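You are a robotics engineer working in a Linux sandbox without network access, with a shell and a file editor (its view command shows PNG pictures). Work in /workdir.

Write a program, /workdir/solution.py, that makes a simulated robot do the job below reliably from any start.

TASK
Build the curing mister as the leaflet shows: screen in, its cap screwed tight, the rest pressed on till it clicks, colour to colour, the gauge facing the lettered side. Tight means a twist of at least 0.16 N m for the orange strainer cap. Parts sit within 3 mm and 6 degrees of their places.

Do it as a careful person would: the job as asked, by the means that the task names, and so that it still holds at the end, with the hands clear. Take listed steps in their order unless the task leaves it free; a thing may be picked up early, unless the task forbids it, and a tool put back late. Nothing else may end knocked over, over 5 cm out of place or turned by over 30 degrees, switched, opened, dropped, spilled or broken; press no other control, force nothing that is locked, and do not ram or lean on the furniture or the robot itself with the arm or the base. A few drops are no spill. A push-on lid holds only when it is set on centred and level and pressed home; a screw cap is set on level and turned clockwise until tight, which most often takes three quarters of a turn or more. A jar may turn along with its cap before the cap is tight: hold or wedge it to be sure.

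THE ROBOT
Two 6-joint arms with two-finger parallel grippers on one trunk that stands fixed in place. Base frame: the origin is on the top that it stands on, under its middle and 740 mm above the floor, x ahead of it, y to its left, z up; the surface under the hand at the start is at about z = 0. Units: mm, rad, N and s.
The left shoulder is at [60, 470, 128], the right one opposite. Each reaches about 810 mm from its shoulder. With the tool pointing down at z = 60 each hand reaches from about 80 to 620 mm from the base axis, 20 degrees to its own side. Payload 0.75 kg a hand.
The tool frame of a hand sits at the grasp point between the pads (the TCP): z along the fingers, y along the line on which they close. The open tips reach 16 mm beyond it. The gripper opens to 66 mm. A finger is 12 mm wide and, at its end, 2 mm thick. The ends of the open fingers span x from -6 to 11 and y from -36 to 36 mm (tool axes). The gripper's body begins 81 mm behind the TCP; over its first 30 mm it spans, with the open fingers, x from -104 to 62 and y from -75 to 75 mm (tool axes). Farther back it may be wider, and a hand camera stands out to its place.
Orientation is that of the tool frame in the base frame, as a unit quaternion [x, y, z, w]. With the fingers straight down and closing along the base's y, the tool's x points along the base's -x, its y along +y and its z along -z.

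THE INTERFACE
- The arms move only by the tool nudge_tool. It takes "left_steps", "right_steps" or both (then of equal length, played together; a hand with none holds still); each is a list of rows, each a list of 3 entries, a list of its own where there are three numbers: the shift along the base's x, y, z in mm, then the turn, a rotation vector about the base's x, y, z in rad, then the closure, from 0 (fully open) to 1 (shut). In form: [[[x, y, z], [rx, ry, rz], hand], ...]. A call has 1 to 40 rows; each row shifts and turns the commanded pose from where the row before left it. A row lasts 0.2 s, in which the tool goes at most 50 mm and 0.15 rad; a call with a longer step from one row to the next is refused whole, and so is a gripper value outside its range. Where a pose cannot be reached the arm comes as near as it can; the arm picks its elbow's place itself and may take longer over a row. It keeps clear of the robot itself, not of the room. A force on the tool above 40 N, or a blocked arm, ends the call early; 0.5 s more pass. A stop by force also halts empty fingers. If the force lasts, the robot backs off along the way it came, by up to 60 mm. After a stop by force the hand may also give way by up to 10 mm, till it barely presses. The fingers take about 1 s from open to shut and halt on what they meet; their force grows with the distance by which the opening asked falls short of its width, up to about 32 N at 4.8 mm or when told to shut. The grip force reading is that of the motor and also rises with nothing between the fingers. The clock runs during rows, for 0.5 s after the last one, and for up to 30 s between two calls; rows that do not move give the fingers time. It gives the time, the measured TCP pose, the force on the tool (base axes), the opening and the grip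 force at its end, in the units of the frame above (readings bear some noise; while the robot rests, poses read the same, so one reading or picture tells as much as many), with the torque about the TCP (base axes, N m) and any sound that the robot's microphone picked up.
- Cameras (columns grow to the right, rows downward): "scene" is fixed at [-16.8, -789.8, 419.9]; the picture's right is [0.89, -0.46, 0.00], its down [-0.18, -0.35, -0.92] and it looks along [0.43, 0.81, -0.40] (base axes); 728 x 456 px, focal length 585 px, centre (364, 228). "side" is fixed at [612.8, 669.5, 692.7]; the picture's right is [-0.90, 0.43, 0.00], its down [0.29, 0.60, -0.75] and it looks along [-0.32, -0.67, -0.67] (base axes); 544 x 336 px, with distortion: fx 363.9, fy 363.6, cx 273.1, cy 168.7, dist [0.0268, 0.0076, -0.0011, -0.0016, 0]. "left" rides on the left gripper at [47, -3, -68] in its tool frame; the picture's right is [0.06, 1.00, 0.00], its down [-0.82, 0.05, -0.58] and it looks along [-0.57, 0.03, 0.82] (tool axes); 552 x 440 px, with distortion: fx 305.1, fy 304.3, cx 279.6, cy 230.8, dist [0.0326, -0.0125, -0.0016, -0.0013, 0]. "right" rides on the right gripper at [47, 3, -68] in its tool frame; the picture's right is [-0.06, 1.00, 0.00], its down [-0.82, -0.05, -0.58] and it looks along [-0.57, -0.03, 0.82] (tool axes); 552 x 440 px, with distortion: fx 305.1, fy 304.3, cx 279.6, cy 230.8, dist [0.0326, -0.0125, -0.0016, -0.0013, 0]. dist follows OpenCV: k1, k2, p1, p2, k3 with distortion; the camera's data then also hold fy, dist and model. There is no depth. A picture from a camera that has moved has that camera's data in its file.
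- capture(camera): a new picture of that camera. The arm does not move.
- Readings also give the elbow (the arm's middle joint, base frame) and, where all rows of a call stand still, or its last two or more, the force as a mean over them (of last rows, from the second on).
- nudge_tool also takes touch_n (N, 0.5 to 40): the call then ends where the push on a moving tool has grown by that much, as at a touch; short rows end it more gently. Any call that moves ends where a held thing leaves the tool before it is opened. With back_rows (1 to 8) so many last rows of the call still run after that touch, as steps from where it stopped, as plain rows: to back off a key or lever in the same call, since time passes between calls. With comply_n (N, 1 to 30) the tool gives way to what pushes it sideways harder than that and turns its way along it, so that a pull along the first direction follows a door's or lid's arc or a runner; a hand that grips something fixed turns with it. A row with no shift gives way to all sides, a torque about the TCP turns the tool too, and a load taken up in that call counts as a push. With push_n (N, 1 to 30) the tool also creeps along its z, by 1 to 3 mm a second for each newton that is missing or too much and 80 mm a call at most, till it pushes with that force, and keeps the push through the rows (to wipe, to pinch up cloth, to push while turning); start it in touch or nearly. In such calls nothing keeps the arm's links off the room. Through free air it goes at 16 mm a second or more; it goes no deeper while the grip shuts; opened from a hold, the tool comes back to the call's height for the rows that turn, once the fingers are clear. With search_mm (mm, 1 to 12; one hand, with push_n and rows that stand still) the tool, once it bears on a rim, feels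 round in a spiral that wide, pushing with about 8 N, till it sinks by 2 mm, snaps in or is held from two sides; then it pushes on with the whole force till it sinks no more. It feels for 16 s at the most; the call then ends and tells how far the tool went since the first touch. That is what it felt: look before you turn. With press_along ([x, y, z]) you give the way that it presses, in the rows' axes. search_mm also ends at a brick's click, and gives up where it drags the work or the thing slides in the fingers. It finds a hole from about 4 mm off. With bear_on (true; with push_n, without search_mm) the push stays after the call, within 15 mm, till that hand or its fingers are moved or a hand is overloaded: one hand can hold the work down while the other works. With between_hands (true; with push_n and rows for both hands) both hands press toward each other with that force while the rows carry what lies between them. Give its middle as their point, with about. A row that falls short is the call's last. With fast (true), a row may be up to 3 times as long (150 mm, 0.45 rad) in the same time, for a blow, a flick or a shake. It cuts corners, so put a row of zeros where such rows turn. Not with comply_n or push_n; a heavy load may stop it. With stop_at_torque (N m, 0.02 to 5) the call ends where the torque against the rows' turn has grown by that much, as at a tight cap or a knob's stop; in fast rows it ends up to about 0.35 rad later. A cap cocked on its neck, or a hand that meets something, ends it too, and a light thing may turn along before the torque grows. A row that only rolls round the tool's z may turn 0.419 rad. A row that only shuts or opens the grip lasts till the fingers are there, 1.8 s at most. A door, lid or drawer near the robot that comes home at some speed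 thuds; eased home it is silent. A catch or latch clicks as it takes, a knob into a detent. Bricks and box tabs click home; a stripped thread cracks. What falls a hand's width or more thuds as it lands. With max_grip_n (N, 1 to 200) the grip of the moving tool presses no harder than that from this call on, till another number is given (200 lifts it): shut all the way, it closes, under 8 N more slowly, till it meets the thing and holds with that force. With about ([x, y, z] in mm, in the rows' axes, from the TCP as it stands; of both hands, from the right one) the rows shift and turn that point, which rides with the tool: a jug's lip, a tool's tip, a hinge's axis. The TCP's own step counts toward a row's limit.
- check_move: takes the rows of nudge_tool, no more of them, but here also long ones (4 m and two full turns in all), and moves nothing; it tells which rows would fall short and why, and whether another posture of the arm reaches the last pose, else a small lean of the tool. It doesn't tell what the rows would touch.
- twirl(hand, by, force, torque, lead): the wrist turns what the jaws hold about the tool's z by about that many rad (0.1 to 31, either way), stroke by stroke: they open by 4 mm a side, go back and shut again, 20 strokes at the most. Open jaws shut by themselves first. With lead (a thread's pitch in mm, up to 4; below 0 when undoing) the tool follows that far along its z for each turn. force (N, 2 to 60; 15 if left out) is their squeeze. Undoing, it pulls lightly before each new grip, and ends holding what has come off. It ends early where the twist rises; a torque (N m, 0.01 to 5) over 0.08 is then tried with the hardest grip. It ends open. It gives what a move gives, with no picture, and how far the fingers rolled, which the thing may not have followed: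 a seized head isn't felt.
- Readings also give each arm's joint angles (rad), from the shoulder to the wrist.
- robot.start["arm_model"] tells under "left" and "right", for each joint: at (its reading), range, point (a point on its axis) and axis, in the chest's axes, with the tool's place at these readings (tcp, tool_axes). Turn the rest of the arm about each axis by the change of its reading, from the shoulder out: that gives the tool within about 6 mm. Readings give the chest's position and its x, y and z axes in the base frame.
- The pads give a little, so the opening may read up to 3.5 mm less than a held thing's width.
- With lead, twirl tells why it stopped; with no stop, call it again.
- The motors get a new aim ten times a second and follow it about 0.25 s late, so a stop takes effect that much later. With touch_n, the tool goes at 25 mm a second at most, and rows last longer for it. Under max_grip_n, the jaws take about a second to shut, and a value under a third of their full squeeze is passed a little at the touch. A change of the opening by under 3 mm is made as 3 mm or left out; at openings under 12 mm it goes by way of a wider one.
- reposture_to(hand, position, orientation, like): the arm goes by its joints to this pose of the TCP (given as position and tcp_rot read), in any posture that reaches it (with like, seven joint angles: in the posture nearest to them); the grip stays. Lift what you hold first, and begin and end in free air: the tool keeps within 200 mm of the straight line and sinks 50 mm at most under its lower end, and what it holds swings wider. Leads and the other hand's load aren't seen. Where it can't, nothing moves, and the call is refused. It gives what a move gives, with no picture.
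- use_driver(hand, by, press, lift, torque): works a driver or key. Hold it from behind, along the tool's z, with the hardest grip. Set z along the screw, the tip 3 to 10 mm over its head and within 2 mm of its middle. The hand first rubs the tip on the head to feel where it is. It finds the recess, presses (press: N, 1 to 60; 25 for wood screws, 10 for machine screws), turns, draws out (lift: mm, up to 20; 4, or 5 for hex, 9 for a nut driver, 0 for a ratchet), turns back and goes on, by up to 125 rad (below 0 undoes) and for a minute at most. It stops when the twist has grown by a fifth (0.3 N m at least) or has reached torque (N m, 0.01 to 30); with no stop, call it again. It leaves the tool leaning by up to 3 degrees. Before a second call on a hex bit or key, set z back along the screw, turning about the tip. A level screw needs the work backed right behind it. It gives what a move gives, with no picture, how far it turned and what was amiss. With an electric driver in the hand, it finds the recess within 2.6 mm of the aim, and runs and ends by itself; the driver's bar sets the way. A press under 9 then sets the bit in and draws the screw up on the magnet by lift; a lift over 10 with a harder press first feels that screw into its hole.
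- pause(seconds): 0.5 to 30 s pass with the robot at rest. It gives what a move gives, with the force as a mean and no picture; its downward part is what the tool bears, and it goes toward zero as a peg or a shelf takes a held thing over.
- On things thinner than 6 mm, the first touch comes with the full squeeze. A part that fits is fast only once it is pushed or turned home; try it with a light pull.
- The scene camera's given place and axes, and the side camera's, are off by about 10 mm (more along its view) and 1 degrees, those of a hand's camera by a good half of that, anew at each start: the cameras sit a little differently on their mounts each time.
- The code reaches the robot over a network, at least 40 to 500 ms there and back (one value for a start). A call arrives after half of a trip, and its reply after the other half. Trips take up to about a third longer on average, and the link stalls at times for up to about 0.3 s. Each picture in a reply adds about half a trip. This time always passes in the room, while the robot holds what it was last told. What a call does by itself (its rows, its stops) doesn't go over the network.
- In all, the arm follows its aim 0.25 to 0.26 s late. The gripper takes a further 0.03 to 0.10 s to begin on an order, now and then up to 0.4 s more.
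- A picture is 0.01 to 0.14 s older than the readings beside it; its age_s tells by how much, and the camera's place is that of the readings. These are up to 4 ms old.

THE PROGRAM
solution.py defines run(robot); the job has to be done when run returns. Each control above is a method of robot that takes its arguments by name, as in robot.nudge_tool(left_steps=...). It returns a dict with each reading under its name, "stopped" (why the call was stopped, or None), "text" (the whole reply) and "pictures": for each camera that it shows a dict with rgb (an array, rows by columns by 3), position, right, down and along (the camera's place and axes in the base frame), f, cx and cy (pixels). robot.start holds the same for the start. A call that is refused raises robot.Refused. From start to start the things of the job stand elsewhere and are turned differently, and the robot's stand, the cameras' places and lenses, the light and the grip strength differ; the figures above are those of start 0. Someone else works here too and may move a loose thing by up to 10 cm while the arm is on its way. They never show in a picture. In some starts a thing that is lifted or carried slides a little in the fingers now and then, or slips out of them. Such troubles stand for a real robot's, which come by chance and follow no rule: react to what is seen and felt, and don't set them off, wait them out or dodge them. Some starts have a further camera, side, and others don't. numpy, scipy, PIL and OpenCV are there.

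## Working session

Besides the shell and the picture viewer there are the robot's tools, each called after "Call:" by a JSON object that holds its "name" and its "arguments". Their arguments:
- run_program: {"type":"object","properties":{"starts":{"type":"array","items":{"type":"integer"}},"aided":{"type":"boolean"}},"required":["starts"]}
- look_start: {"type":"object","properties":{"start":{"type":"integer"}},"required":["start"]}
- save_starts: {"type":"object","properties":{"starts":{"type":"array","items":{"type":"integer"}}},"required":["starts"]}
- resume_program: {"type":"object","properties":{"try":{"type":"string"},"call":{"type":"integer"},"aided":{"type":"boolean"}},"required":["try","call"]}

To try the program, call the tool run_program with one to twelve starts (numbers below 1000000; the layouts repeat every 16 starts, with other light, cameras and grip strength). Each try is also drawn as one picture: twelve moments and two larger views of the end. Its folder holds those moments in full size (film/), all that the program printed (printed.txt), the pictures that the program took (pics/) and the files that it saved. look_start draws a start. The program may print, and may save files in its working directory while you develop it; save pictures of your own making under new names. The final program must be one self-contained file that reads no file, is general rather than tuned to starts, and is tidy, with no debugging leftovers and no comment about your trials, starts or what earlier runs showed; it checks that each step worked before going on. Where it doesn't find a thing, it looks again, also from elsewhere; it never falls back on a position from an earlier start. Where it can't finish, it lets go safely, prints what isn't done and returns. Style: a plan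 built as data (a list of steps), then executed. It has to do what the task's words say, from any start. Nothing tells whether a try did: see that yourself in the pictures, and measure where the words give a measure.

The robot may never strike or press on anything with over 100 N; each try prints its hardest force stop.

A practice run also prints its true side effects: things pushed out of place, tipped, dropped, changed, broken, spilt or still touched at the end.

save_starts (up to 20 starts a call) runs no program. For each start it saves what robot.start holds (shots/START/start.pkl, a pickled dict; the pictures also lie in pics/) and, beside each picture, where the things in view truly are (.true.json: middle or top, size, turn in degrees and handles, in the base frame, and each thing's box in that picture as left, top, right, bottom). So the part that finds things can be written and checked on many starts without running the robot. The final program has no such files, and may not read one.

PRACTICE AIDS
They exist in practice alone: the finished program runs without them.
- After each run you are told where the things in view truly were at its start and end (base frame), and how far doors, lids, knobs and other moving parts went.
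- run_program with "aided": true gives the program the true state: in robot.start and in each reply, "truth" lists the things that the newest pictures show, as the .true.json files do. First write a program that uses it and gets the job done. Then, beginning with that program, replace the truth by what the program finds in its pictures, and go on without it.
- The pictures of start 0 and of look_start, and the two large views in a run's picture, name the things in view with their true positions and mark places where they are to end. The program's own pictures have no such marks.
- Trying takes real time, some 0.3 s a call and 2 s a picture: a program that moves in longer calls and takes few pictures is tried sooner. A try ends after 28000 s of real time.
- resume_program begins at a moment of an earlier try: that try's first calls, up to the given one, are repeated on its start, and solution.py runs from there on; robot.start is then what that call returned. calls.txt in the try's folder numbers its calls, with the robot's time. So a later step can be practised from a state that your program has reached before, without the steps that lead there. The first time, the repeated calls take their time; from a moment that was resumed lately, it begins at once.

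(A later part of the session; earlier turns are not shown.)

```bash
cd /workdir && cat src/38_room.py && cat tools/ed.py && cat build.py
```

```text
# ---------------------------------------------------------------- the room, as obstacles

TABLE_USED = 570.0  # To either side of the robot; beyond it lie other people's things.


def solid(pose, half, radius=0.0):
    """A box with these half sizes, widened in x and y by a radius; without width that is a cylinder."""
    return np.r_[inv(pose)[:3].ravel(), half, radius]


def frame_along(axis, position):
    across = unit(np.cross([0.3, 0.5, 0.81], axis))
    return frame(np.c_[across, np.cross(axis, across), axis], position)


def cylinders(shape, pose):
    """Solids that enclose the shape's cones."""
    return [solid(pose @ frame_along(piece[3:6], piece[:3] + piece[3:6] * piece[6] / 2), (0, 0, piece[6] / 2), piece[7:9].max())
            for piece in shape.cones]


def distances(solids, points):
    """Signed distance from each point to each solid."""
    solids = solids.astype(np.float32)
    x, y, z = (abs(points.astype(np.float32) @ solids[:, 4 * i:4 * i + 3].T + solids[:, 4 * i + 3]) - solids[:, 12 + i]
               for i in range(3))
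    across = np.hypot(np.maximum(x, 0), np.maximum(y, 0)) + np.minimum(np.maximum(x, y), 0) - solids[:, 15]
    return np.hypot(np.maximum(across, 0), np.maximum(z, 0)) + np.minimum(np.maximum(across, z), 0)


def clearance(solids, centres, radii, enough=30.0):
    """For each set of spheres, its distance from the solids, counted up to `enough`."""
    solids, least = np.array(solids), np.full(len(centres), enough)
    for group in np.array_split(np.arange(len(radii)), -(-len(radii) // 8)):
        points = centres[:, group]
        middle = points.mean(1)
        extent = (norm(points - middle[:, None]) + radii[group]).max(1)
        near = distances(solids, middle) < (extent + least)[:, None]
        for index in np.nonzero(near.any(0))[0]:
            rows = near[:, index]
            gaps = distances(solids[index:index + 1], points[rows].reshape(-1, 3)).reshape(-1, len(group)) - radii[group]
            least[rows] = np.minimum(least[rows], gaps.min(1))
    return least


def gripper_spheres(width):
    """Rows of centre and radius in the tool frame: the fingers, and the rest with some margin."""
    fingers, rest = [], [(53, 0, -82, 15), (38, 0, -97, 15), (20, 0, -85, 17), (-20, 0, -85, 17), (-7, 0, -120, 40),
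                         (-7, 0, -155, 42), (0, 0, -195, 44), (0, 0, -225, 42), (-50, 0, -122, 21)]
    for side in (-1, 1):
        for back in (1.2, 5, 10, 17, 26, 37, 50):
            radius = min(10, 1 + 0.22 * back)
            fingers += [(x, side * (width / 2 + PAD_SLOPE * back + radius), FINGER_TIP - back, radius)
                        for x in np.linspace(-2.5 - 0.365 * back + 0.7 * radius, 7.4 + 0.22 * back - 0.7 * radius, 3)]
        rest += [(x, side * (width / 2 + 18), -62, 16) for x in (-13, 12)] + [(-97, side * 10, -122, 21), (-75, side * 10, -110, 21)]
        rest += [(x, side * y, -85, 19) for x in (-8, 8) for y in (14, 39, 64)]
    return np.array(fingers), np.array(rest, float)


def foot_room(side, joints):
    """About how far the hand is from the zone around the arm's foot that the robot keeps it out of."""
    foot, spheres = shift(*shoulder(side)[:2]), np.array([(0, 0, -29, 49), (0, 0, -90, 70), (-100, 0, -115, 20)], float)
    return clearance([solid(foot, (0, 0, 45), 100), solid(foot, (0, 0, 134), 24)],
                     apply(forward(side, joints), spheres[:, :3]), spheres[:, 3], 100.0)


def shape_spheres(shape, pose):
    """Spheres that roughly fill the shape."""
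    rows = []
    for piece in shape.cones:
        radius, length = piece[7:9].max(), piece[6]
        inset = min(0.6 * radius, length / 2)
        for height in np.linspace(inset, length - inset, int((length - 2 * inset) / radius + 1.9)) if length > 5 else ():
            rows.append([*apply(pose, piece[:3] + piece[3:6] * height), radius])
    return np.array(rows)


class Room:
    """What is known of the things on the table."""

    def __init__(self, calibration):
        self.calibration, self.parts = calibration, make_parts()
        self.board, self.assembly = None, block_shape()

    @property
    def block(self):
        return self.calibration.block

    def seat(self, part, block=None):
        return (self.block if block is None else block) @ shift(*part.seat)

    def on_spigot(self, part, pose):
        """Whether the part, at this pose, only needs pressing down."""
        miss = between(self.seat(part), pose)
        askew = tilt_of(pose) if part.round else norm(miss[3:])
        return part.ledge > 0 and norm(miss[:2]) < 3 and miss[2] < part.entry - 2 and askew < 6 * DEG

    def set_fitted(self, part, fitted):
        part.fitted, part.pose = fitted, None
        self.assembly = block_shape([other for other in self.parts.values() if other.fitted])

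    def loose(self, but=None):
        return [part for part in self.parts.values() if part.pose is not None and part is not but]

    def unseen_risers(self):
        return [part for part in self.parts.values() if part.pose is None and part.length > 70 and not (part.fitted or part.held)]

    def scene(self, near, but=None):
        """The things that can hide what is at a point."""
        return [(self.assembly, self.block)] * bool(norm(self.block[:3, 3] - near) < 300) + [
            (part.shape, part.pose) for part in self.loose(but) if norm(part.middle() - near) < 60 + part.length]

    def floors(self):
        board = [] if self.board is None else [solid(self.board @ shift(z=-BOARD_TOP), (*BOARD_HALF, BOARD_TOP))]
        return [solid(shift(z=-50), (3000, 3000, 50))] + board

    def things(self, but=None):
        """The robot's fixed parts and all that has been found, with room for what has not."""
        found = [solid(shift(z=50), (0, 0, 55), 55), solid(shift(-20, 20, 400), (0, 0, 400), 65)]
        for side in SIDES.values():
            foot = shift(*shoulder(side)[:2])
            found += [solid(foot, (0, 0, 22), 108), solid(foot, (0, 0, 330), 66),
                      solid(shift(y=side * (TABLE_USED + 540)), (2000, 500, 100))]
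        if self.board is None:
            return found + [solid(shift(450), (350, 600, 140)), solid(shift(700), (130, 400, 310))]
        leaflet = self.board @ shift(180, 0, -BOARD_TOP) @ turn(Y, 30 * DEG) @ shift(40, 0, 150)
        found += [solid(leaflet, (43, 218, 165)), solid(self.board @ shift(450), (70, 2000, 2000)),
                  solid(self.block @ shift(z=-13), (*BLOCK_HALF, 13))]
        unseen = [part.length for part in self.unseen_risers()]
        found += [solid(self.board @ shift(*peg), (0, 0, max(unseen + [12])), 5 + 6 * bool(unseen)) for peg in PEGS]
        return found + cylinders(self.assembly, self.block) + [
            piece for part in self.loose(but) for piece in cylinders(part.shape, part.pose)]

    def beyond_board(self, points):
        """How far the points are outside the board's outline; negative inside."""
        return (abs(apply(inv(self.board), points)[..., :2]) - BOARD_HALF).max(-1)

    def beyond_block(self, points):
        return (abs(apply(inv(self.block), points)[..., :2]) - BLOCK_HALF).max(-1)

    def ground(self, points, margin=0.0):
        return np.where(self.beyond_block(points) < 0, BLOCK_TOP, BOARD_TOP * (self.beyond_board(points) < margin))

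    def gap(self, part, poses, margin=0.0):
        """How far the part hovers over what it would rest on, with the board taken as larger by the margin."""
        cones = part.shape.cones
        ends = apply(poses, np.vstack([cones[:, :3] + cones[:, 3:6] * cones[:, 6:7] * share for share in (0, 0.5, 1)]))
        radii = np.r_[cones[:, 7], cones[:, 7:9].mean(1), cones[:, 8]]
        slants = np.tile(norm(rotate(poses, cones[:, 3:6])[..., :2]), 3)
        return (ends[..., 2] - radii * slants - self.ground(ends, margin)).min(-1)

    def in_work_area(self, points):
        """True around the board, off the robot's feet and the leaflet."""
        x, y = np.moveaxis(apply(inv(self.board), points)[..., :2], -1, 0)
        feet = np.minimum(*[norm(points[..., :2] - shoulder(side)[:2]) for side in SIDES.values()])
        return ((self.beyond_board(points) < 190) & (feet > 105) & (norm(points[..., :2]) > 50)
                & (abs(points[..., 1]) < TABLE_USED) & ~((x > 182) & (abs(y) < 212)))
def sub(path,old,new):
    p='/workdir/src/'+path if not path.startswith(('/','dev')) else path
    import glob
    p=glob.glob(p+'*')[0]; s=open(p).read(); assert s.count(old)==1,(p,s.count(old),old[:70]); open(p,'w').write(s.replace(old,new))
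def swap(path,start,end,new):
    import glob
    p=glob.glob('/workdir/src/'+path+'*')[0]; s=open(p).read(); assert s.count(start)==1,(p,s.count(start),start); a=s.index(start); b=s.index(end,a+1) if end else len(s); open(p,'w').write(s[:a]+new+s[b:])
import sys,glob
code='\n\n'.join(open(f).read() for f in sorted(glob.glob('/workdir/src/*.py')))
open('/workdir/dev/lib.py','w').write(code)
if len(sys.argv)>1:
    extra=''.join('\n\n'+open(f).read() for f in sys.argv[1:] if f!='final')
    open('/workdir/solution.py','w').write(code+extra)
```

```bash
cd /workdir && cat src/35_vision.py src/30_colours.py src/25_parts.py | cut -c1-220
```

```text
COLOUR_LOW, COLOUR_STEP, COLOUR_CELLS = np.array([-1.1, -1.8, -2.0]), np.array([0.025, 0.025, 0.125]), (104, 104, 30)


def colour_cells(features):
    cells = ((features - COLOUR_LOW.astype(np.float32)) / COLOUR_STEP.astype(np.float32)).astype(np.int32)
    return np.ravel_multi_index(np.moveaxis(cells, -1, 0), COLOUR_CELLS, mode="clip")


def colour_tables():
    """Per colour cell: how common it is, and the evidence for each material. The last cell is 'unseen'."""
    grid = COLOUR_LOW + COLOUR_STEP * (np.indices(COLOUR_CELLS).reshape(3, -1).T + 0.5)
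    density = np.zeros((len(grid), len(MATERIALS)), np.float32)
    for material, weight, mean, (aa, ba, bb, ca, cb, cc) in COLOURS:
        root = np.array([[aa, 0, 0], [ba, bb, 0], [ca, cb, cc]])
        distance = norm((grid - mean) @ np.linalg.inv(root).T) ** 2
        density[:, MATERIALS.index(material)] += weight / (aa * bb * cc) * (1 + distance / 12) ** -7.5
    shares = np.where(np.isin(MATERIALS, ["other", "wood"]), 1, 0.02).astype(np.float32)
    overall = density @ shares + 0.01
    evidence = np.clip(np.log(density / (overall[:, None] - density * (shares == 1)) + 1e-9) / 2, -1, 1)
    return np.log(overall), np.pad(evidence, ((0, 1), (0, 0)))


COMMONNESS, EVIDENCE = colour_tables()
UNSEEN = len(COMMONNESS)


class View:
    """An undistorted hand-camera picture, with the camera's pose and the fingers that block it."""

    def __init__(self, picture):
        size, distortion = picture["rgb"].shape[1::-1], np.array(picture.get("dist", np.zeros(5)), float)
        lens = np.array([[picture["f"], 0, picture["cx"]], [0, picture.get("fy", picture["f"]), picture["cy"]], [0, 0, 1]])
        ideal = cv2.getOptimalNewCameraMatrix(lens, distortion, size, 0)[0]
        self.size, self.focal, self.centre = np.array(size), ideal.diagonal()[:2], ideal[:2, 2]
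        maps = cv2.initUndistortRectifyMap(lens, distortion, None, ideal, size, cv2.CV_32FC1)
        self.rgb = cv2.remap(picture["rgb"].astype(np.float32), *maps, cv2.INTER_LINEAR, borderMode=cv2.BORDER_REPLICATE)
        left, _, right = np.linalg.svd(np.c_[picture["right"], picture["down"], picture["along"]])
        self.reported = self.camera = frame(left @ right, picture["position"])
        self.blockers = []

    def pixels(self, points):
        """Where points given in the camera's frame appear."""
        return points[..., :2] / np.maximum(points[..., 2:], 1) * self.focal + self.centre

    def rays(self, pixels):
        return unit(np.concatenate([(pixels - self.centre) / self.focal, np.ones(pixels.shape[:-1] + (1,))], -1))

    def shows(self, pixels, margin=6):
        return ((pixels > margin) & (pixels < self.size - 1 - margin)).all(-1)

    def sample(self, pixels):
        return cv2.remap(self.rgb, pixels.astype(np.float32), None, cv2.INTER_LINEAR, borderMode=cv2.BORDER_REPLICATE)

    def silhouette(self, scene, grow):
        """Mask of the pixels covered by [(shape, pose in the camera's frame)]."""
        mask = np.zeros(self.rgb.shape[:2], np.uint8)
        for shape, pose in scene:
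            for corners in shape.convex_pieces:
                points = apply(pose, corners)
                if points[:, 2].max() > 10:
                    pixels = np.clip(self.pixels(points), -9000, 9000).round().astype(np.int32)
                    cv2.fillConvexPoly(mask, cv2.convexHull(pixels), 1)
        return cv2.dilate(mask, np.ones((2 * grow + 1,) * 2, np.uint8)) > 0

    @cached_property
    def hidden(self):
        """Mask of the fingers and the picture's border."""
        return self.silhouette(self.blockers, 3) | np.pad(np.zeros(self.size[::-1] - 2, bool), 1, constant_values=True)

    def colours(self, span):
        """Each pixel's two log colour ratios, and its log brightness against surroundings about `span` mm wide."""
        rgb = cv2.GaussianBlur(self.rgb, (0, 0), 0.7) + np.float32(10)
        grey = rgb.mean(2)
        small = np.where(self.hidden, np.median(grey[~self.hidden]), grey)[2::4, 2::4].clip(0, 255).astype(np.uint8)
        window = int(np.clip(span / 8 * self.focal[0] / max(self.camera[2, 3], 1), 2, 48)) * 2 + 1
        around = cv2.resize(cv2.medianBlur(small, window).astype(np.float32), grey.shape[::-1])
        return np.log(np.dstack([rgb[..., 0] / rgb[..., 1], rgb[..., 2] / rgb[..., 1], grey / around]))

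    @cached_property
    def colour_cast(self):
        some = self.colours(130)[::11, ::11][~self.hidden[::11, ::11]]
        casts = np.stack(np.meshgrid(*[np.arange(-7, 8) * 0.02] * 2, [0.0]), -1).reshape(-1, 1, 3)
        fits = COMMONNESS[colour_cells(some - casts)].mean(1) - (norm(casts[:, 0]) / 0.2) ** 2
        return casts[fits.argmax(), 0].astype(np.float32)

    @cached_property
    def cells(self):
        return np.where(self.hidden, UNSEEN, colour_cells(self.colours(130) - self.colour_cast))

    @cached_property
    def fine_cells(self):
        """Like cells, with small contrasts within a short way brought out."""
        features = self.colours(30) - self.colour_cast
        features[..., 2] = np.clip(3 * features[..., 2], -0.6, 0.6)
        return np.where(self.hidden, UNSEEN, colour_cells(features))

    def cells_at(self, pixels, cells=None):
        column, row = np.moveaxis(np.clip(pixels + 0.5, 0, self.size - 1).astype(np.int32), -1, 0)
        return (self.cells if cells is None else cells)[row, column]


def agreement(shape, poses, view, cells=None):
    """For each pose: the seen area of the shape (mm^2) and that area weighted by colour evidence."""
    points, normals, areas, materials = shape.skin
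    poses = inv(view.camera) @ poses
    points, normals = apply(poses, points), rotate(poses, normals)
    seen = view.cells_at(view.pixels(points), cells)
    areas = areas * np.maximum(-(points * normals).sum(-1) / norm(points), 0) * (seen != UNSEEN)
    return areas.sum(-1), (areas * EVIDENCE[seen, materials]).sum(-1)


def visible_edges(view, scene):
    """Edge points of scene[0] that part two materials: points, outward image normals, inner material."""
    shape, pose = scene[0]
    points, ways = shape.outline(inv(pose)[:3, 3])
    placed = apply(pose, points)
    keep = view.shows(view.pixels(placed)) & (placed[:, 2] > 15)
    points, placed, pixels = points[keep], placed[keep], view.pixels(placed[keep])
    normals = unit(view.pixels(placed + 0.1 * rotate(pose, ways[keep])) - pixels)[:, ::-1] * [1, -1]
    rays = view.rays(np.vstack([pixels + normals * offset for offset in (0, -0.4, 0.4, -2, 2)]))
    depth, material, item = (values.reshape(5, -1) for values in cast(scene, rays))
    keep = ((depth[0] > norm(placed) - 0.5) & (material[1] != material[2])
            & (material[1] == material[3]) & (material[2] == material[4]))
    flip = (item[1] != 0) & (item[2] == 0)
    normals[flip] *= -1
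    return points[keep], normals[keep], np.where(flip, material[2], material[1])[keep]


def find_edges(view, pixels, normals, inner, reach):
    """Offset along each normal to the likeliest edge, and its weight."""
    offsets = np.arange(-reach - 2.5, reach + 2.51, 0.5)
    line = pixels[:, None] + normals[:, None] * offsets[:, None]
    profile = sum(view.sample(line + side * normals[:, None, ::-1] * [1, -1]) for side in (-1, 0, 1)) / 3
    logs = np.log(profile + 12)
    logs -= 0.7 * logs.mean(2, keepdims=True)
    strength, contrast = norm(profile[:, 7:-3] - profile[:, 3:-7]), norm(logs[:, 7:-3] - logs[:, 3:-7])
    evidence = EVIDENCE[view.cells_at(line), inner[:, None]]
    peaks = np.zeros(strength.shape, bool)
    peaks[:, 1:-1] = (strength[:, 1:-1] >= strength[:, 2:]) & (strength[:, 1:-1] > strength[:, :-2])
    offsets = offsets[5:-5]
    score = (peaks * np.minimum(contrast, 0.3) * np.exp(-0.5 * (offsets / reach) ** 2)
             * np.exp(0.5 * (evidence[:, :-10] - evidence[:, 10:])))
    rows, best = np.arange(len(pixels)), np.clip(score.argmax(1), 1, len(offsets) - 2)
    before, top, after = (strength[rows, best + step] for step in (-1, 0, 1))
    fine = np.clip(0.5 * (before - after) / (before - 2 * top + after - 1e-9), -1, 1)
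    return offsets[best] + 0.5 * fine, (score[rows, best] > 0.04) * np.minimum(top / 20, 1)


def edge_rows(view, points, normals, pivot):
    """How far each edge point moves along its normal (px) per step about the pivot; all in the camera's frame."""
    scaled = normals * view.focal / points[:, 2:]
    rows = np.c_[scaled, -(scaled * points[:, :2]).sum(1) / points[:, 2]]
    return np.c_[rows, np.cross(points - pivot, rows)]


def stiffness(spread, axes=np.eye(4)):
    """Information matrix of a pose from its spreads (3 in mm, 3 in degrees) along the given axes."""
    both = np.kron(np.eye(2), axes[:3, :3])
    return both @ np.diag((np.array(spread) * [1, 1, 1, DEG, DEG, DEG]) ** -2.0) @ both.T


@dataclass
class Fit:
    pose: np.ndarray
    information: np.ndarray
    support: float
    count: int


def fit_edges(shape, pose, views, prior, others=(), reaches=(5, 3, 2), anchor=None, play=0.01):
    """Refines a pose on the edges in the views.

    The prior ties it to the anchor, the others may hide it, and each view may be off by `play` pixels.
    """
    anchor, slips = pose if anchor is None else anchor, np.zeros(2 * len(views))
    ties = np.diag(np.r_[np.zeros(6), np.full(len(slips), play ** -2.0)])
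    ties[:6, :6] = prior
    for reach in reaches:
        matches = []
        for index, view in enumerate(views):
            to_camera = inv(view.camera)
            scene = [(thing, to_camera @ place) for thing, place in [(shape, pose), *others]] + view.blockers
            points, normals, inner = visible_edges(view, scene)
            if len(points):
                pixels = view.pixels(apply(scene[0][1], points)) + slips[2 * index:][:2]
                offsets, weights = find_edges(view, pixels, normals, inner, reach)
                matches.append((view, points, normals, np.kron(np.eye(len(views))[index], normals),
                                pixels + normals * offsets[:, None], weights))
        if not matches:
            return Fit(pose, np.zeros((6, 6)), 0.0, 0)
        weights = np.concatenate([match[-1] for match in matches])
        for _ in range(4):
            rows, misses = [], []
            for view, points, normals, slip_rows, found, _ in matches:
                seen = inv(view.camera) @ pose
                placed = apply(seen, points)
                own_rows = edge_rows(view, placed, normals, seen[:3, 3]).reshape(-1, 3) @ view.camera[:3, :3].T
                rows.append(np.hstack([own_rows.reshape(-1, 6), slip_rows]))
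                misses.append(((found - view.pixels(placed)) * normals).sum(1) - slip_rows @ slips)
            rows, misses = np.vstack(rows), np.concatenate(misses)
            weighted = rows.T * weights / (1 + (misses / max(0.5, reach / 4)) ** 2)
            step = np.linalg.solve(weighted @ rows + ties, weighted @ misses + ties @ np.r_[between(pose, anchor), -slips])
            pose, slips = moved(pose, step[:6]), slips + step[6:]
    return Fit(pose, (weighted @ rows)[:6, :6], np.mean((weights > 0.4) & (abs(misses) < 1)), len(misses))


def finger_edges(view, tool, width):
    """The fingers' outline: points in the tool frame, their pixels and outward image normals."""
    points, ways = finger_outline(width)
    pixels = view.pixels(apply(tool, points))
    return points, pixels, unit(view.pixels(apply(tool, points + 0.1 * ways)) - pixels)[..., ::-1] * [1, -1]


def fit_mount(views, widths, mount):
    """The camera's pose in the tool frame, from the dark fingers' outlines; None if they aren't found."""
    start = inv(mount)
    grid = np.stack(np.meshgrid(np.arange(-18, 19, 2), np.arange(-18, 19, 2), np.arange(-27, 28, 3)), -1).reshape(-1, 3)
    tools, scores = shift(*grid.T) @ start, 0
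    for view, width in zip(views, widths):
        _, pixels, normals = finger_edges(view, tools, width)
        inside, outside = (view.sample(pixels + side * normals).mean(2) for side in (-5, 5))
        scores += (np.clip(np.log((outside + 8) / (inside + 8)), 0, 0.7) * (inside < 80) * view.shows(pixels)).sum(1)
    tool, prior = tools[scores.argmax()], stiffness((4, 4, 7, 0.7, 0.7, 0.7))
    for reach in (9, 6, 4, 3, 2, 2):
        lines = []
        for view, width in zip(views, widths):
            points, pixels, normals = finger_edges(view, tool, width)
            offsets = np.arange(-reach - 1, reach + 1.01, 0.25)
            grey = view.sample(pixels[:, None] + normals[:, None] * offsets[:, None]).mean(2)
            rise = (grey[:, 8:] - grey[:, :-8]) * (grey[:, :-8] < grey.min(1, keepdims=True) * 2 + 40)
            keep = view.shows(pixels, 8) & (rise.max(1) > 10)
            found = pixels + normals * offsets[4:-4][rise.argmax(1), None]
            lines.append((view, points[keep], normals[keep], found[keep]))
        for _ in range(6):
            rows = np.vstack([edge_rows(view, apply(tool, points), normals, tool[:3, 3]) for view, points, normals, _ in lines])
            misses = np.concatenate([((found - view.pixels(apply(tool, points))) * normals).sum(1)
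                                     for view, points, normals, found in lines])
            weighted = rows.T / (max(0.4, reach / 5) ** 2 + misses ** 2)
            tool = moved(tool, np.linalg.solve(weighted @ rows + prior, weighted @ misses + prior @ between(tool, start)))
    return inv(tool) if np.sum(abs(misses) < 0.7) > 70 * len(views) else None
# ---------------------------------------------------------------- pictures

# The materials' colours as mixtures over log(red / green), log(blue / green) and log(contrast):
# material, share, mean, lower triangle of the covariance's root. "wood" and "other" are the background.
COLOURS = [
    ("wood", 0.500, (0.27, -0.22, -0.01), (0.031, -0.015, 0.030, -0.017, 0.003, 0.120)),
    ("other", 0.250, (-0.05, -0.22, 0.03), (0.029, 0.007, 0.034, 0.002, 0.010, 0.130)),
    ("other", 0.240, (0.04, -0.03, 0.02), (0.030, -0.005, 0.030, 0.000, 0.000, 0.150)),
    ("other", 0.010, (0.10, -0.19, 0.07), (0.051, -0.009, 0.067, -0.059, 0.255, 0.254)),
    ("red", 0.798, (0.83, -0.15, 0.06), (0.158, -0.036, 0.040, -0.086, 0.046, 0.213)),
    ("red", 0.202, (0.99, -0.24, -0.39), (0.096, -0.004, 0.055, -0.025, 0.148, 0.308)),
    ("yellow", 0.412, (0.22, -0.90, 0.30), (0.048, -0.042, 0.133, -0.091, 0.003, 0.260)),
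    ("yellow", 0.354, (0.27, -1.15, -0.02), (0.048, -0.030, 0.135, -0.181, -0.022, 0.318)),
    ("yellow", 0.233, (0.10, -0.61, 0.38), (0.073, -0.123, 0.143, 0.042, -0.021, 0.208)),
    ("green", 0.805, (-0.46, -0.44, 0.07), (0.094, 0.064, 0.047, 0.086, 0.075, 0.218)),
    ("green", 0.182, (-0.41, -0.54, -0.58), (0.117, 0.032, 0.052, -0.018, 0.117, 0.288)),
    ("blue", 1.000, (-0.36, 0.41, 0.04), (0.081, -0.035, 0.037, 0.020, -0.017, 0.257)),
    ("orange", 0.611, (0.52, -0.76, -0.03), (0.057, -0.082, 0.110, -0.123, -0.061, 0.330)),
    ("orange", 0.389, (0.44, -0.61, 0.29), (0.082, -0.068, 0.102, -0.019, 0.056, 0.192)),
    ("black", 0.836, (0.05, -0.03, -0.30), (0.035, -0.006, 0.033, -0.055, 0.044, 0.257)),
    ("black", 0.164, (0.16, -0.12, -1.07), (0.059, -0.035, 0.045, -0.067, 0.026, 0.235)),
    ("white", 0.609, (0.05, -0.07, 0.49), (0.043, -0.029, 0.049, -0.100, 0.110, 0.264)),
    ("white", 0.308, (0.06, -0.08, 0.41), (0.044, -0.031, 0.051, -0.118, 0.127, 0.267)),
    ("white", 0.083, (0.08, -0.12, 0.18), (0.040, -0.009, 0.044, -0.037, 0.086, 0.235)),
    ("steel", 1.000, (0.07, -0.07, 0.27), (0.042, -0.018, 0.040, -0.138, 0.101, 0.310)),
    ("mesh", 0.250, (0.03, -0.02, 0.25), (0.039, -0.012, 0.035, 0.000, 0.000, 0.330)),
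    ("mesh", 0.500, (0.18, -0.14, -0.44), (0.057, -0.040, 0.041, -0.130, 0.060, 0.201)),
    ("mesh", 0.250, (0.05, -0.04, -0.28), (0.039, -0.012, 0.035, -0.041, 0.011, 0.217)),
    ("brass", 0.818, (0.23, -0.68, -0.01), (0.052, -0.060, 0.091, -0.039, 0.078, 0.316)),
    ("brass", 0.143, (0.10, -0.25, 0.42), (0.074, -0.097, 0.103, -0.205, 0.106, 0.236)),
    ("brass", 0.038, (0.26, -0.63, -0.39), (0.239, -0.164, 0.288, 0.025, 0.019, 0.245)),
    ("block", 0.948, (-0.09, 0.02, 0.11), (0.039, -0.007, 0.031, -0.013, 0.014, 0.217)),
    ("block", 0.052, (0.02, -0.05, -0.46), (0.069, -0.028, 0.038, -0.003, 0.014, 0.246)),
]
# ---------------------------------------------------------------- the board, the block and the parts

BOARD_TOP, BOARD_HALF = 12.0, np.array([165, 420])
PEGS = [(62, y) for y in (-365, -295, -225, 235, 320)]
BLOCK_TOP, BLOCK_HALF, WASHER, SPIGOT_LENGTH = 37.0, np.array([150, 55]), 3.0, 10.5
WELL, WELL_TOP = (-116, 24), 22.0
SPIGOTS = {"gauge": (-46, 30, 4.9, "steel"), "drain cap": (-119, -36, 3.9, "black"), "hose tail": (-51, -31, 4.9, "blue"),
           "red riser": (14, 30, 4.9, "red"), "yellow riser": (67, 30, 4.9, "yellow"), "green riser": (120, 30, 4.9, "green"),
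           "red knob": (14, -31, 3.9, "red"), "yellow knob": (67, -31, 3.9, "yellow"), "green knob": (120, -31, 3.9, "green")}


def slab(half, profile):
    return [(sx * (half[0] - inset), sy * (half[1] - inset), z) for sx in (-1, 1) for sy in (-1, 1) for inset, z in profile]


def block_shape(fitted=()):
    """The block and the parts on it. The origin is the middle of the top face; the lettered side faces -y."""
    cones = [cone("brass", 0, WELL_TOP, 16.4, at=WELL + (0,))]
    hulls = [("block", slab(BLOCK_HALF, ((2, 0), (0, -2), (0, -23.5), (1.5, -25))))]
    for x, y, radius, colour in SPIGOTS.values():
        cones.append(cone("brass", WASHER, WASHER + SPIGOT_LENGTH, radius, at=(x, y, 0)))
        if colour == "steel":
            hulls.append((colour, [(x + 12.4 * np.cos(a), y + 12.4 * np.sin(a), z)
                                   for a in np.arange(6) * 60 * DEG for z in (0, WASHER)]))
        else:
            cones.append(cone(colour, 0, WASHER, 12.45, at=(x, y, 0)))
    for part in fitted:
        cones += list(part.shape.cones + np.r_[part.seat, np.zeros(7)])
    return Shape(cones, hulls, edge_step=2.2, face_step=7.0)


BOARD = Shape([cone("wood", 0, 12, 4.5, at=peg + (0,)) for peg in PEGS],
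              [("wood", slab(BOARD_HALF, ((1, 0), (0, -1), (0, -BOARD_TOP))))], edge_step=4.0, face_step=18.0)


@dataclass(frozen=True)
class Hold:
    """Where the pads go: at a height and half a width apart, along y turned by spin about z and then by slant about x.

    A makeshift hold only serves to get a part out of a tight place.
    """
    height: float
    radius: float
    spin: float = 0.0
    slant: float = 0.0
    makeshift: bool = False


@dataclass(eq=False)
class Part:
    """seat: where its origin belongs on the block; entry: how far above that it first meets its spigot or well.

    ledge: the height at which shut fingers can bear on it; lying: its tilt when it lies; bore: its socket's radius;
    hides_foot: seen from above, its foot cannot be told from its washer; faint: it hardly stands out from a grey top.
    """
    name: str
    shape: Shape
    colours: tuple
    length: float
    holds: list
    seat: tuple
    ledge: float = 0.0
    entry: float = SPIGOT_LENGTH
    lying: float = 90 * DEG
    bore: float = 0.0
    round: bool = True
    reversible: bool = False
    stands_on_head: bool = False
    hides_foot: bool = False
    faint: bool = False
    confirmed: bool = False
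    pose: np.ndarray = None
    held: bool = False
    fitted: bool = False

    def middle(self, pose=None):
        pose = self.pose if pose is None else pose
        return pose[..., :3, 3] + pose[..., :3, 2] * self.length / 2


def make_parts():
    """All the parts by name, those that are hardest to mistake first."""
    def on_spigot(name, height=0.0):
        return SPIGOTS[name][:2] + (WASHER + height,)

    def makeshift(*rows):
        return [Hold(*row, makeshift=True) for row in rows]

    def by_its_ends(length):
        return makeshift((length / 2, length / 2, 0, 90))

    risers, knobs, nozzles = [], [], []
    for colour, length in (("red", 78), ("yellow", 103), ("green", 128)):
        riser = [cone(colour, 0, 17.4, 10.45), cone(colour, 17.4, 18.2, 10.45, 9.6), cone("white", 18.2, length - 14, 6.95),
                 cone("white", length - 14, length - 9.8, 8.8), cone("brass", length - 9.8, length - 0.5, 3.9)]
        knob = [cone(colour, 0, 13.4, 8.9), cone(colour, 13.4, 15.3, 8.9, 14.2), cone(colour, 15.3, 25.9, 14.2),
                cone(colour, 25.9, 26.9, 14.2, 13.2)]
        nozzle = [cone(colour, 0, 19.2, 9.5), cone(colour, 19.2, 23, 9.5, 5), cone("brass", 23, 28, 4.45, 3.6)]
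        risers.append(Part(colour + " riser", Shape(riser, face_step=5.0), (colour,), length,
                           [Hold(13, 10.5)] + makeshift((34, 7), (length - 26, 7)), on_spigot(colour + " riser"), 18, lying=91.3 * DEG))
        knobs.append(Part(colour + " knob", Shape(knob), (colour,), 27, [Hold(20.5, 14.2)] + by_its_ends(27),
                          on_spigot(colour + " knob"), 27, lying=93 * DEG, stands_on_head=True))
        nozzles.append(Part(colour + " nozzle", Shape(nozzle, face_step=3.5), (colour,), 28, [Hold(11, 9.5)] + by_its_ends(28),
                            on_spigot(colour + " riser", length - 10), 20, entry=10))
    dial = dict(at=(0, 0, 40), axis=(0, 1, 0))
    gauge = [cone("steel", 0, 17.3, 10.45), cone("steel", 17.3, 21, 4.2), cone("black", -8.8, 9.7, 19.85, **dial),
             cone("white", -9.9, -8.8, 17.5, **dial)]
    gauge_holds = [Hold(40, 20, 90), Hold(40, 20, -90), Hold(40, 9.3), Hold(40, 9.3, 180)] + makeshift(
        *[(height, radius, spin, slant) for spin in (-90, 90)
          for height, radius, slant in ((9, 10.5, 0), (40, 20, -45), (40, 20, -23), (40, 20, 23), (40, 20, 45))])
    tail = [cone("blue", 0, 17.5, 10.45), cone("blue", 17.5, 25, 8.5, 6.4)] + [cone("blue", z, z + 7, 7.6, 6.4) for z in (25, 32, 39)]
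    screen = [cone("white", 0.3, 1.1, 10.7, 11.3), cone("white", 1.1, 5, 11.3), cone("mesh", 5, 37, 10.85),
              cone("white", 37, 40.9, 11.3), cone("white", 40.9, 41.7, 11.3, 10.7)]
    others = [Part("strainer cap", Shape([cone("orange", 0, 38.9, 20.7), cone("orange", 38.9, 41.5, 20.7, 17.7)], face_step=6.0),
                   ("orange",), 42, [Hold(30, 20.7)] + makeshift((19, 20.7), (9, 20.7)), WELL + (8,), entry=WELL_TOP - 8, bore=17),
              Part("gauge", Shape(gauge, face_step=5.0), ("black", "steel"), 60, gauge_holds,
                   on_spigot("gauge"), 60, lying=92 * DEG, round=False),
              Part("hose tail", Shape(tail), ("blue",), 46, [Hold(13.5, 10.5)] + makeshift((33, 7.5)) + by_its_ends(46),
                   on_spigot("hose tail"), 17.5, lying=96 * DEG, hides_foot=True),
              Part("screen", Shape(screen), ("white", "mesh"), 42, [Hold(33, 11)] + makeshift((21, 11)) + by_its_ends(42),
                   WELL + (0,), entry=WELL_TOP, reversible=True, faint=True),
              Part("drain cap", Shape([cone("black", 0, 18.5, 9.47), cone("black", 18.5, 19.9, 9.47, 8.4)], face_step=3.0),
                   ("black",), 20, [Hold(12, 9.45)] + by_its_ends(20), on_spigot("drain cap"), 20, bore=4.3)]
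    return {part.name: part for part in risers + knobs + nozzles + others}
```

```bash
cd /workdir && cat src/80_building.py src/90_plan.py
```

```text
# ---------------------------------------------------------------- handling the parts

GRIP_FORCE = 200
# With this grip the pads slip on the cap at about twice the twist asked for, so the thread cannot strip.
TURNING_GRIP_FORCE = 10
THREAD_LENGTH, THREAD_PITCH, CAP_ROOM = 6.0, 2.0, 23.0
CAP_HEIGHTS = (0, THREAD_LENGTH, 2 * THREAD_LENGTH)
PUSHES, HARDEST_PUSH = (4, 9, 14, 18, 22, 26, 30), 29.0
GRIP_PLAY, LEDGE_PLAY = 1.25, 6.0
# Where a socket is tried, one after the other: ahead and to the side of where the spigot is seen.
TRIED_OFFSETS = ((0, 0), (-1.6, 0), (-0.8, 1.6), (-0.8, -1.6), (1.6, 0), (-3.2, 0), (1, 2), (1, -2))


class Builder(Watcher):
    """The steps of the job; each checks its result and raises a Setback where it is not right."""

    def pick(self, part, leg):
        arm, part.pose = leg.arm, part.pose @ leg.spin
        planned = part.pose @ leg.grip
        self.travel(arm, arm.joints_for(planned @ shift(z=-BACK_OFF)), self.planner.opening(arm, part, planned, leg.radius))
        view = arm.look()
        merit, pose = judge(self.room, part, part.pose, [view], [view.cells], (18, 12, 8, 5, 3, 2))
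        part.confirmed = False
        if merit < 0.45:
            raise Setback("it is not where it was")
        part.pose, pads = pose, apply(pose @ leg.grip, PAD)
        target = shift(*pads) @ turn(Z, between(planned, pose @ leg.grip)[5]) @ frame(planned[:3, :3], 0) @ shift(*-PAD)
        if self.planner.grip_costs(arm, part, target[None], leg.radius, LIFT, lenient=True)[0] >= NEVER:
            raise Setback("the grip is blocked")
        arm.straight(target @ shift(z=-18))
        arm.settle(target @ shift(z=-18), apply(target, PAD - [0, 0, 18]), 1.5, 3.0, tries=3)
        arm.straight(shift(z=1.0) @ target, 5.0)
        arm.settle(target, pads, 1.2, 1.3, tries=4, free=False)
        if norm(apply(arm.tool, PAD) - pads) > 5:
            self.let_go(arm, part, leg.radius)
            raise Setback("the hand does not get there")
        arm.set_width(0, max_grip_n=GRIP_FORCE)
        if not -4.5 < arm.width - 2 * leg.radius < 2:
            self.let_go(arm, part, max(leg.radius, arm.width / 2))
            raise Setback("the fingers did not close on it")
        arm.held, arm.radius, arm.grasp = part, leg.radius, inv(arm.tool) @ pose
        arm.grasp[1, 3] -= apply(inv(arm.tool), pads)[1]
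        part.held, part.pose = True, None
        if leg.spot is not None or not self.room.on_spigot(part, pose):
            arm.straight(shift(z=LIFT) @ arm.tool, 6.0)
        self.look_in_hand(arm)

    def look_in_hand(self, arm):
        """Measures how the part sits in the fingers, and returns the picture."""
        part, view = arm.held, arm.look()
        if arm.width < 2 * arm.radius - 6:
            self.forget_held(arm)
            raise Setback("it slipped out of the fingers")
        fit = find_in_hand(part, arm.grasp, view, [(self.room.assembly, self.room.block)])
        if fit.support < 0.4 or fit.count < 20:
            raise Setback("it does not sit in the fingers as it should")
        arm.grasp = inv(view.tool) @ fit.pose
        if right_way_round(part, fit.pose, [view]) < -0.04:
            arm.grasp = turned_over(part, arm.grasp)
            raise Setback("it is the other way round")
        return view

    def forget_held(self, arm):
        """Notes that the part has left the hand, somewhere near it."""
        part, arm.held = arm.held, None
        part.held = part.confirmed = False
        self.last_seen[part] = part.middle(arm.tool @ arm.grasp)
        if norm(self.last_seen[part] - part.middle(self.room.seat(part))) < 30:
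            part.pose = self.room.seat(part)

    def open_fingers(self, arm, part, radius):
        arm.relax()
        arm.set_width(self.planner.opening(arm, part, arm.tool, radius), max_grip_n=GRIP_FORCE)
        if arm.held:
            self.forget_held(arm)

    def let_go(self, arm, part, radius):
        self.open_fingers(arm, part, radius)
        arm.straight(shift(z=3) @ arm.tool @ shift(z=-BACK_OFF), 6.0)

    def set_down(self, arm, spot, measure=True):
        """Puts the held part on the table, to take it again in another way."""
        part = arm.held
        spot = self.planner.best_spin(arm, arm.radius, spot, LIFT)
        self.travel(arm, arm.joints_for(shift(z=LIFT) @ spot @ inv(arm.grasp)))
        if measure:
            self.look_in_hand(arm)
        target = spot @ inv(arm.grasp)
        arm.straight(shift(z=6) @ target)
        arm.settle(shift(z=4) @ target, spot[:3, 3] + [0, 0, 4], 4.0, 2.5, tries=2)
        for depth in (3, 6, 9):
            arm.straight(shift(z=-depth) @ target, 2.0, free=False)
            if arm.tool[2, 3] - target[2, 3] > 2.5 - depth and arm.tool[2, 3] - target[2, 3] < 1.5:
                break
        rest = arm.tool @ arm.grasp
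        self.let_go(arm, part, arm.radius)
        view = arm.look()
        merit, part.pose = judge(self.room, part, frame(spot[:3, :3], [*rest[:2, 3], spot[2, 3]]), [view], [view.cells], (14, 9, 5, 3, 2))
        part.confirmed = merit > 0.55

    def sight(self, arm):
        """Measures the held part and the block in one picture."""
        self.calibration.loosen_block()
        if not self.block_in_place(arm, self.look_in_hand(arm)):
            self.block_in_doubt = True
            raise Setback("the block is not where it was")

    def over_seat(self, arm):
        """The held part's origin in the frame of its seat."""
        return (inv(self.room.seat(arm.held)) @ arm.tool @ arm.grasp)[:3, 3]

    def lower_onto(self, arm, is_in=lambda arm: True):
        """Brings the held part over its spigot or well and feels it a few millimetres in, till the given check agrees."""
        part, room = arm.held, self.room
        spin = inv(room.seat(part)) @ self.planner.best_spin(arm, arm.radius, room.seat(part), part.entry + LIFT)

        def aim(height, offset=(0, 0)):
            place = room.seat(part) @ shift(z=part.entry + height) @ spin
            tool = place @ inv(arm.grasp)
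            ahead = unit(np.cross(tool[:3, 1], [0, 0, 1]))
            aside = shift(*ahead * np.sign(ahead @ tool[:3, 2]) * offset[0] + tool[:3, 1] * offset[1])
            return aside @ tool, (aside @ place)[:3, 3]

        def sight():
            self.sight(arm)
            if self.planner.grip_costs(arm, part, aim(3 - part.entry)[0][None], arm.radius, part.entry, lenient=True)[0] >= NEVER:
                raise Setback("it has shifted in the fingers")

        self.travel(arm, arm.joints_for(aim(LIFT)[0]))
        sight()
        if part.bore > 10:
            arm.settle(*aim(LIFT - 5), 2.0, 3.0)
        for offset in TRIED_OFFSETS:
            arm.straight(aim(7)[0], 6.0)
            sight()
            arm.settle(*aim(4, offset), 0.6, 1.8)
            if self.over_seat(arm)[2] > part.entry + 12:
                raise Setback("something is in the way")
            for radius, force in ((1.8, 4), (3.2, 5)):
                arm.wiggle_to(*aim(-2.5, offset), radius, force)
                if self.over_seat(arm)[2] < part.entry - 3:
                    if is_in(arm):
                        return
                    break
        raise Setback("it does not go in")

    def slides_in(self, arm):
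        """Lowers the held part on into its well; whether it is then seen upright and well inside."""
        arm.straight(shift(z=-self.over_seat(arm)[2]) @ arm.tool, 2.0, free=False)
        self.sight(arm)
        return self.over_seat(arm)[2] < arm.held.entry / 2 and tilt_of(arm.tool @ arm.grasp) < 12 * DEG

    @staticmethod
    def bear_down(arm, point, depth, play):
        """Presses straight down on a point that is to sink by about the depth, harder and harder; True once it has clicked.

        Gives up where the point strays by more than the play, since then something slides.
        """
        sunk, in_tool = arm.joints_for(shift(z=-depth) @ arm.tool), apply(inv(arm.tool), point)
        for force in PUSHES:
            went = apply(arm.tool, in_tool) - point
            if arm.clicked or max(norm(went[:2]), -went[2] - depth) > play:
                break
            if not arm.follow([sunk + arm.wind_up(point, force)], free=False) or arm.push > HARDEST_PUSH:
                break
        return arm.clicked

    def press_home(self, arm):
        """Presses the held part down on its spigot."""
        part = arm.held
        if not self.bear_down(arm, (arm.tool @ arm.grasp)[:3, 3], self.over_seat(arm)[2], GRIP_PLAY):
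            arm.relax()
            self.sight(arm)
            if self.over_seat(arm)[2] > part.entry - 2.5 or norm(self.over_seat(arm)[:2]) > LEDGE_PLAY:
                raise Setback("it does not go in")
            self.press_on_ledge(arm, part, max(self.over_seat(arm)[2], 1) + 4)

    def press_on_ledge(self, arm, part, height):
        """For a part that slides in the fingers: lets go of it, shuts the fingers this high over its ledge and presses on that."""
        self.open_fingers(arm, part, arm.radius)
        ledge = apply(self.room.seat(part), np.array([0, 0, part.ledge]))
        tips = apply(arm.tool, np.array([[x, 0, FINGER_TIP] for x in (-2.5, 7.4)]))
        target = shift(*(ledge - apply(arm.tool, PAD))[:2], ledge[2] + height - tips[:, 2].min()) @ arm.tool
        arm.straight(target, 4.0)
        arm.settle(target, ledge + [0, 0, height], 1.0, 1.5, tries=4)
        arm.set_width(0)
        self.bear_down(arm, ledge, height + arm.tool[2, 3] - target[2, 3], LEDGE_PLAY)

    def fit_on_seat(self, arm, part, view, heights=(0,)):
        """The part's step from its seat as the picture shows it, or None if it does not show there."""
        room = self.room
        self.calibration.loosen_block()
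        if not self.block_in_place(arm, view, [(part.shape, room.seat(part))]):
            return None
        seat, prior = room.seat(part), stiffness((1, 1, 4, 2, 2, 0.5 if part.round else 10))
        fit = max((fit_edges(part.shape, seat @ shift(z=height), [view], prior, [(room.assembly, room.block)], (9, 6, 4, 3, 2))
                   for height in heights), key=lambda fit: fit.support)
        return between(seat, fit.pose) if fit.support > 0.45 and fit.count > 15 else None

    def sits_right(self, arm, part, heights=(0,), slant=6 * DEG):
        """Whether the part is seen on its seat, from where the hand is or from one of two other sides."""
        views = [arm.look()]
        while True:
            miss = self.fit_on_seat(arm, part, views[-1], heights)
            if miss is not None and norm(miss[:3] - [0, 0, np.clip(miss[2], 0, max(heights))]) < 3 and norm(miss[3:]) < slant:
                return True
            if len(views) == 3:
                return False
            views.append(self.look_at(arm, part.middle(self.room.seat(part)), 140 + 0.6 * part.length, 40, views, part))

    def still_on(self, part, heights=(0,)):
        """Whether the part was put on in an earlier attempt and is there; if it is not, it counts as loose again."""
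        if part.fitted:
            self.room.set_fitted(part, False)
            part.pose, part.confirmed, there = self.room.seat(part), False, True
            try:
                arm = self.nearest_arm(part.middle())
                self.look_at(arm, part.middle(), 140 + 0.6 * part.length, 50, but=part)
                there = self.sits_right(arm, part, heights, 11 * DEG)
            finally:
                if there:
                    self.room.set_fitted(part, True)
        return part.fitted

    def take(self, part, aside=False):
        """Picks the part up, and sets it down again unless that grip serves at its seat. Returns the leg, or None."""
        self.find(part)
        leg = self.planner.route(part, aside)
        if leg:
            posture = leg.arm.joints_for(part.pose @ leg.spin @ leg.grip)
            leg.arm.failed_postures.append(posture)
            self.pick(part, leg)
            leg.arm.failed_postures.pop()
            if leg.spot is not None:
                self.set_down(leg.arm, leg.spot)
        return leg

    def make_room(self, part):
        """For a part that cannot be taken: doubts its pose, and finds the risers that may be in the way or moves a part that is."""
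        unseen, part.confirmed = self.room.unseen_risers(), False
        if unseen:
            self.find(unseen[0])
        elif not any(self.take(other, aside=True) for other in self.planner.in_the_way(part)):
            raise Setback("no grip leads to the seat")

    def bring_to_block(self, part):
        """Fetches the part, by way of the table where one grip does not do, and returns the arm that holds it."""
        for _ in range(6):
            leg = self.take(part)
            if leg is None:
                self.make_room(part)
            elif leg.spot is None:
                return leg.arm
        raise Setback("no grip leads to the seat")

    def release_on_seat(self, arm, part):
        """Lets go of the part and says whether it then sits right."""
        part.pose = self.room.seat(part)
        self.let_go(arm, part, arm.radius)
        return self.sits_right(arm, part)

    def leave_on_seat(self, part):
        """Counts the part as fitted, and lets go of it if it is still held."""
        if part.held:
            self.let_go(self.active, part, self.active.radius)
        self.room.set_fitted(part, True)

    def press_on(self, part):
        if self.still_on(part):
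            return
        for arm in self.arms:
            arm.heard = ""
        try:
            arm = self.bring_to_block(part)
            if not self.room.on_spigot(part, arm.tool @ arm.grasp):
                self.lower_onto(arm)
            self.press_home(arm)
            if not self.release_on_seat(arm, part):
                raise Setback("it is not seen on its seat")
        finally:
            if any(arm.clicked for arm in self.arms):
                self.leave_on_seat(part)
        if not part.fitted:
            raise Setback("it does not click")

    def drop_in(self, part):
        arm = self.bring_to_block(part)
        self.lower_onto(arm, self.slides_in)
        if not self.release_on_seat(arm, part):
            raise Setback("it is not seen in the well")
        self.room.set_fitted(part, True)

    def screw_on(self, part):
        if not self.still_on(part, CAP_HEIGHTS):
            arm = self.bring_to_block(part)
            self.lower_onto(arm)
            self.let_go(arm, part, arm.radius)
        self.room.set_fitted(part, False)
        part.pose = self.room.seat(part) @ shift(z=THREAD_LENGTH)
        try:
            self.tighten(part)
        finally:
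            self.room.set_fitted(part, True)
        self.find_block(self.active, 2)

    def tighten(self, part):
        """Turns the cap stroke by stroke, till it is down and has twice in a row resisted."""
        arm, tools = self.planner.stroke(part)
        twists, height, resisted = [], THREAD_LENGTH, 0
        for _ in range(int(8 * 72 / len(tools))):
            height = self.grip_cap(arm, part, tools[0], height)
            twists.append(self.turn_cap(arm, part, tools, height, twists))
            resisted = resisted + 1 if np.isnan(twists[-1][-1]) else 0
            self.let_go(arm, part, CAP_ROOM)
            if resisted >= 2 and height < THREAD_LENGTH / 2:
                return
            if resisted >= 4:
                break
        raise Setback("it does not screw down")

    def grip_cap(self, arm, part, tool, height):
        """Takes the cap with a grip that can slip, and returns how high it is over its seat."""
        target = self.room.seat(part) @ shift(z=height) @ tool
        self.travel(arm, arm.joints_for(target @ shift(z=-BACK_OFF)), self.planner.opening(arm, part, target, CAP_ROOM))
        miss = self.fit_on_seat(arm, part, arm.look(), CAP_HEIGHTS)
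        if miss is None:
            self.block_in_doubt = True
            raise Setback("it is not seen on the well")
        part.pose = self.room.seat(part) @ shift(z=miss[2])
        target = part.pose @ tool
        arm.straight(target)
        arm.settle(target, apply(target, PAD), 1.0, 1.5, tries=4)
        arm.set_width(0, max_grip_n=TURNING_GRIP_FORCE)
        return miss[2]

    def turn_cap(self, arm, part, tools, height, earlier):
        """One stroke. Returns the twist after each step, and NaN from where it has risen above that of earlier strokes."""
        tools = part.pose @ tools
        pads, width = apply(tools[0], PAD), arm.width
        tools = shift(*(apply(arm.tool, PAD) - pads)) @ tools
        steps = tools[1:len(tools) - (len(tools) - 1) % 3].reshape(-1, 3, 4, 4)
        twists, rises = np.full(len(steps) + 1, np.nan), [0]
        for index, step in enumerate(steps):
            went = arm.follow(list(arm.joints_for(step) + arm.wind_up(pads, 3 * (height > THREAD_LENGTH - THREAD_PITCH))), free=False)
            usual = [stroke[index] for stroke in earlier if not np.isnan(stroke[index])]
            twists[index] = arm.twist(pads)
            rises.append(twists[index] - np.median(usual or twists[:index + 1]))
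            if not went or rises[-1] > 0.22 or min(rises[-2:]) > 0.12 or arm.width < width - 2:
                twists[max(index - 1, 0):] = np.nan
                return twists
        twists[-1] = 0
        return twists

    def put_aside(self, arm):
        """Puts the held part down wherever its grip allows."""
        part, options = arm.held, []
        for stack, cost in self.planner.placements(part):
            poses = stack.reshape(-1, 4, 4)
            options += zip(self.planner.grip_costs(arm, part, poses @ inv(arm.grasp), arm.radius, LIFT) + cost, poses)
        cost, pose = min(options, key=lambda option: option[0])
        if cost < NEVER:
            self.set_down(arm, pose, measure=False)
            part.confirmed = False
        else:
            pose = arm.tool @ arm.grasp
            spot = min(self.planner.free_spots(part), key=lambda spot: norm(spot - shoulder(arm.side)))
            pose = shift(*(spot - part.middle(pose))) @ pose
            pose = shift(z=-self.room.gap(part, pose)) @ pose
            self.travel(arm, arm.joints_for(shift(z=LIFT) @ pose @ inv(arm.grasp)))
            arm.straight(shift(z=2) @ pose @ inv(arm.grasp), free=False)
            self.let_go(arm, part, arm.radius)

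    def finish(self):
        """Empties the hands, if need be where they are, and takes them out of the way."""
        for arm in self.arms:
            if arm.held:
                self.use(arm)
                self.let_go(arm, arm.held, arm.radius)
        self.park()

    def recover(self):
        """After a setback: gets clear, finds the block again if need be, and empties the hands."""
        arm = self.active
        if arm:
            arm.relax()
            if arm.held and self.planner.clearance(arm, arm.joints[None], arm.width, loaded=True)[0] < 12:
                arm.straight(shift(z=LIFT) @ arm.tool, 4.0, free=False)
        for arm in self.arms:
            if arm.held and arm.width < 2 * arm.radius - 6:
                self.forget_held(arm)
        if self.block_in_doubt:
            self.find_block(min(self.arms, key=lambda arm: (arm.held is not None, arm is not self.active)), 2)
            self.block_in_doubt = False
        for arm in self.arms:
            if arm.held:
                self.put_aside(arm)
# ---------------------------------------------------------------- the plan

@dataclass(frozen=True)
class Step:
    action: str
    part: str = None
    after: str = None


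ROUNDS = 6
RISERS = ("green", "yellow", "red")
PREPARATION = [Step("get_ready"), Step("survey")]
PLAN = [[Step("drop_in", "screen")],
        [Step("screw_on", "strainer cap", after="screen")],
        [Step("press_on", colour + " riser") for colour in RISERS],
        [Step("press_on", colour + " nozzle", after=colour + " riser") for colour in RISERS],
        [Step("press_on", "gauge")],
        [Step("press_on", colour + " knob") for colour in RISERS],
        [Step("press_on", "hose tail"), Step("press_on", "drain cap")]]


def attempt(builder, step):
    """Tries a step once; returns what went wrong, or None."""
    parts = builder.room.parts
    if step.after and not parts[step.after].fitted:
        return f"the {step.after} has to come first"
    try:
        getattr(builder, step.action)(*[parts[step.part]] if step.part else [])
    except Exception as trouble:
        for remedy in (builder.recover, builder.recover, builder.recover, builder.finish):
            with suppress(Exception):
                remedy()
                break
        return str(trouble) or repr(trouble)


def work_off(builder, steps):
    """Tries the steps in turn, those that fail a few times over; returns what went wrong with those that are left."""
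    troubles = dict.fromkeys(steps)
    for _ in range(ROUNDS):
        troubles = {step: trouble for step in troubles if (trouble := attempt(builder, step))}
    return troubles


def run(robot):
    builder, troubles = Builder(robot), {}
    for step in PREPARATION:
        troubles = troubles or work_off(builder, [step])
    if troubles:
        troubles |= {step: "not begun" for stage in PLAN for step in stage}
    else:
        left_over = [step for stage in PLAN for step in work_off(builder, stage)]
        troubles = work_off(builder, left_over)
    troubles |= work_off(builder, [Step("finish")])
    for step, trouble in troubles.items():
        print(f"not done: {step.part or step.action}: {trouble}")
```

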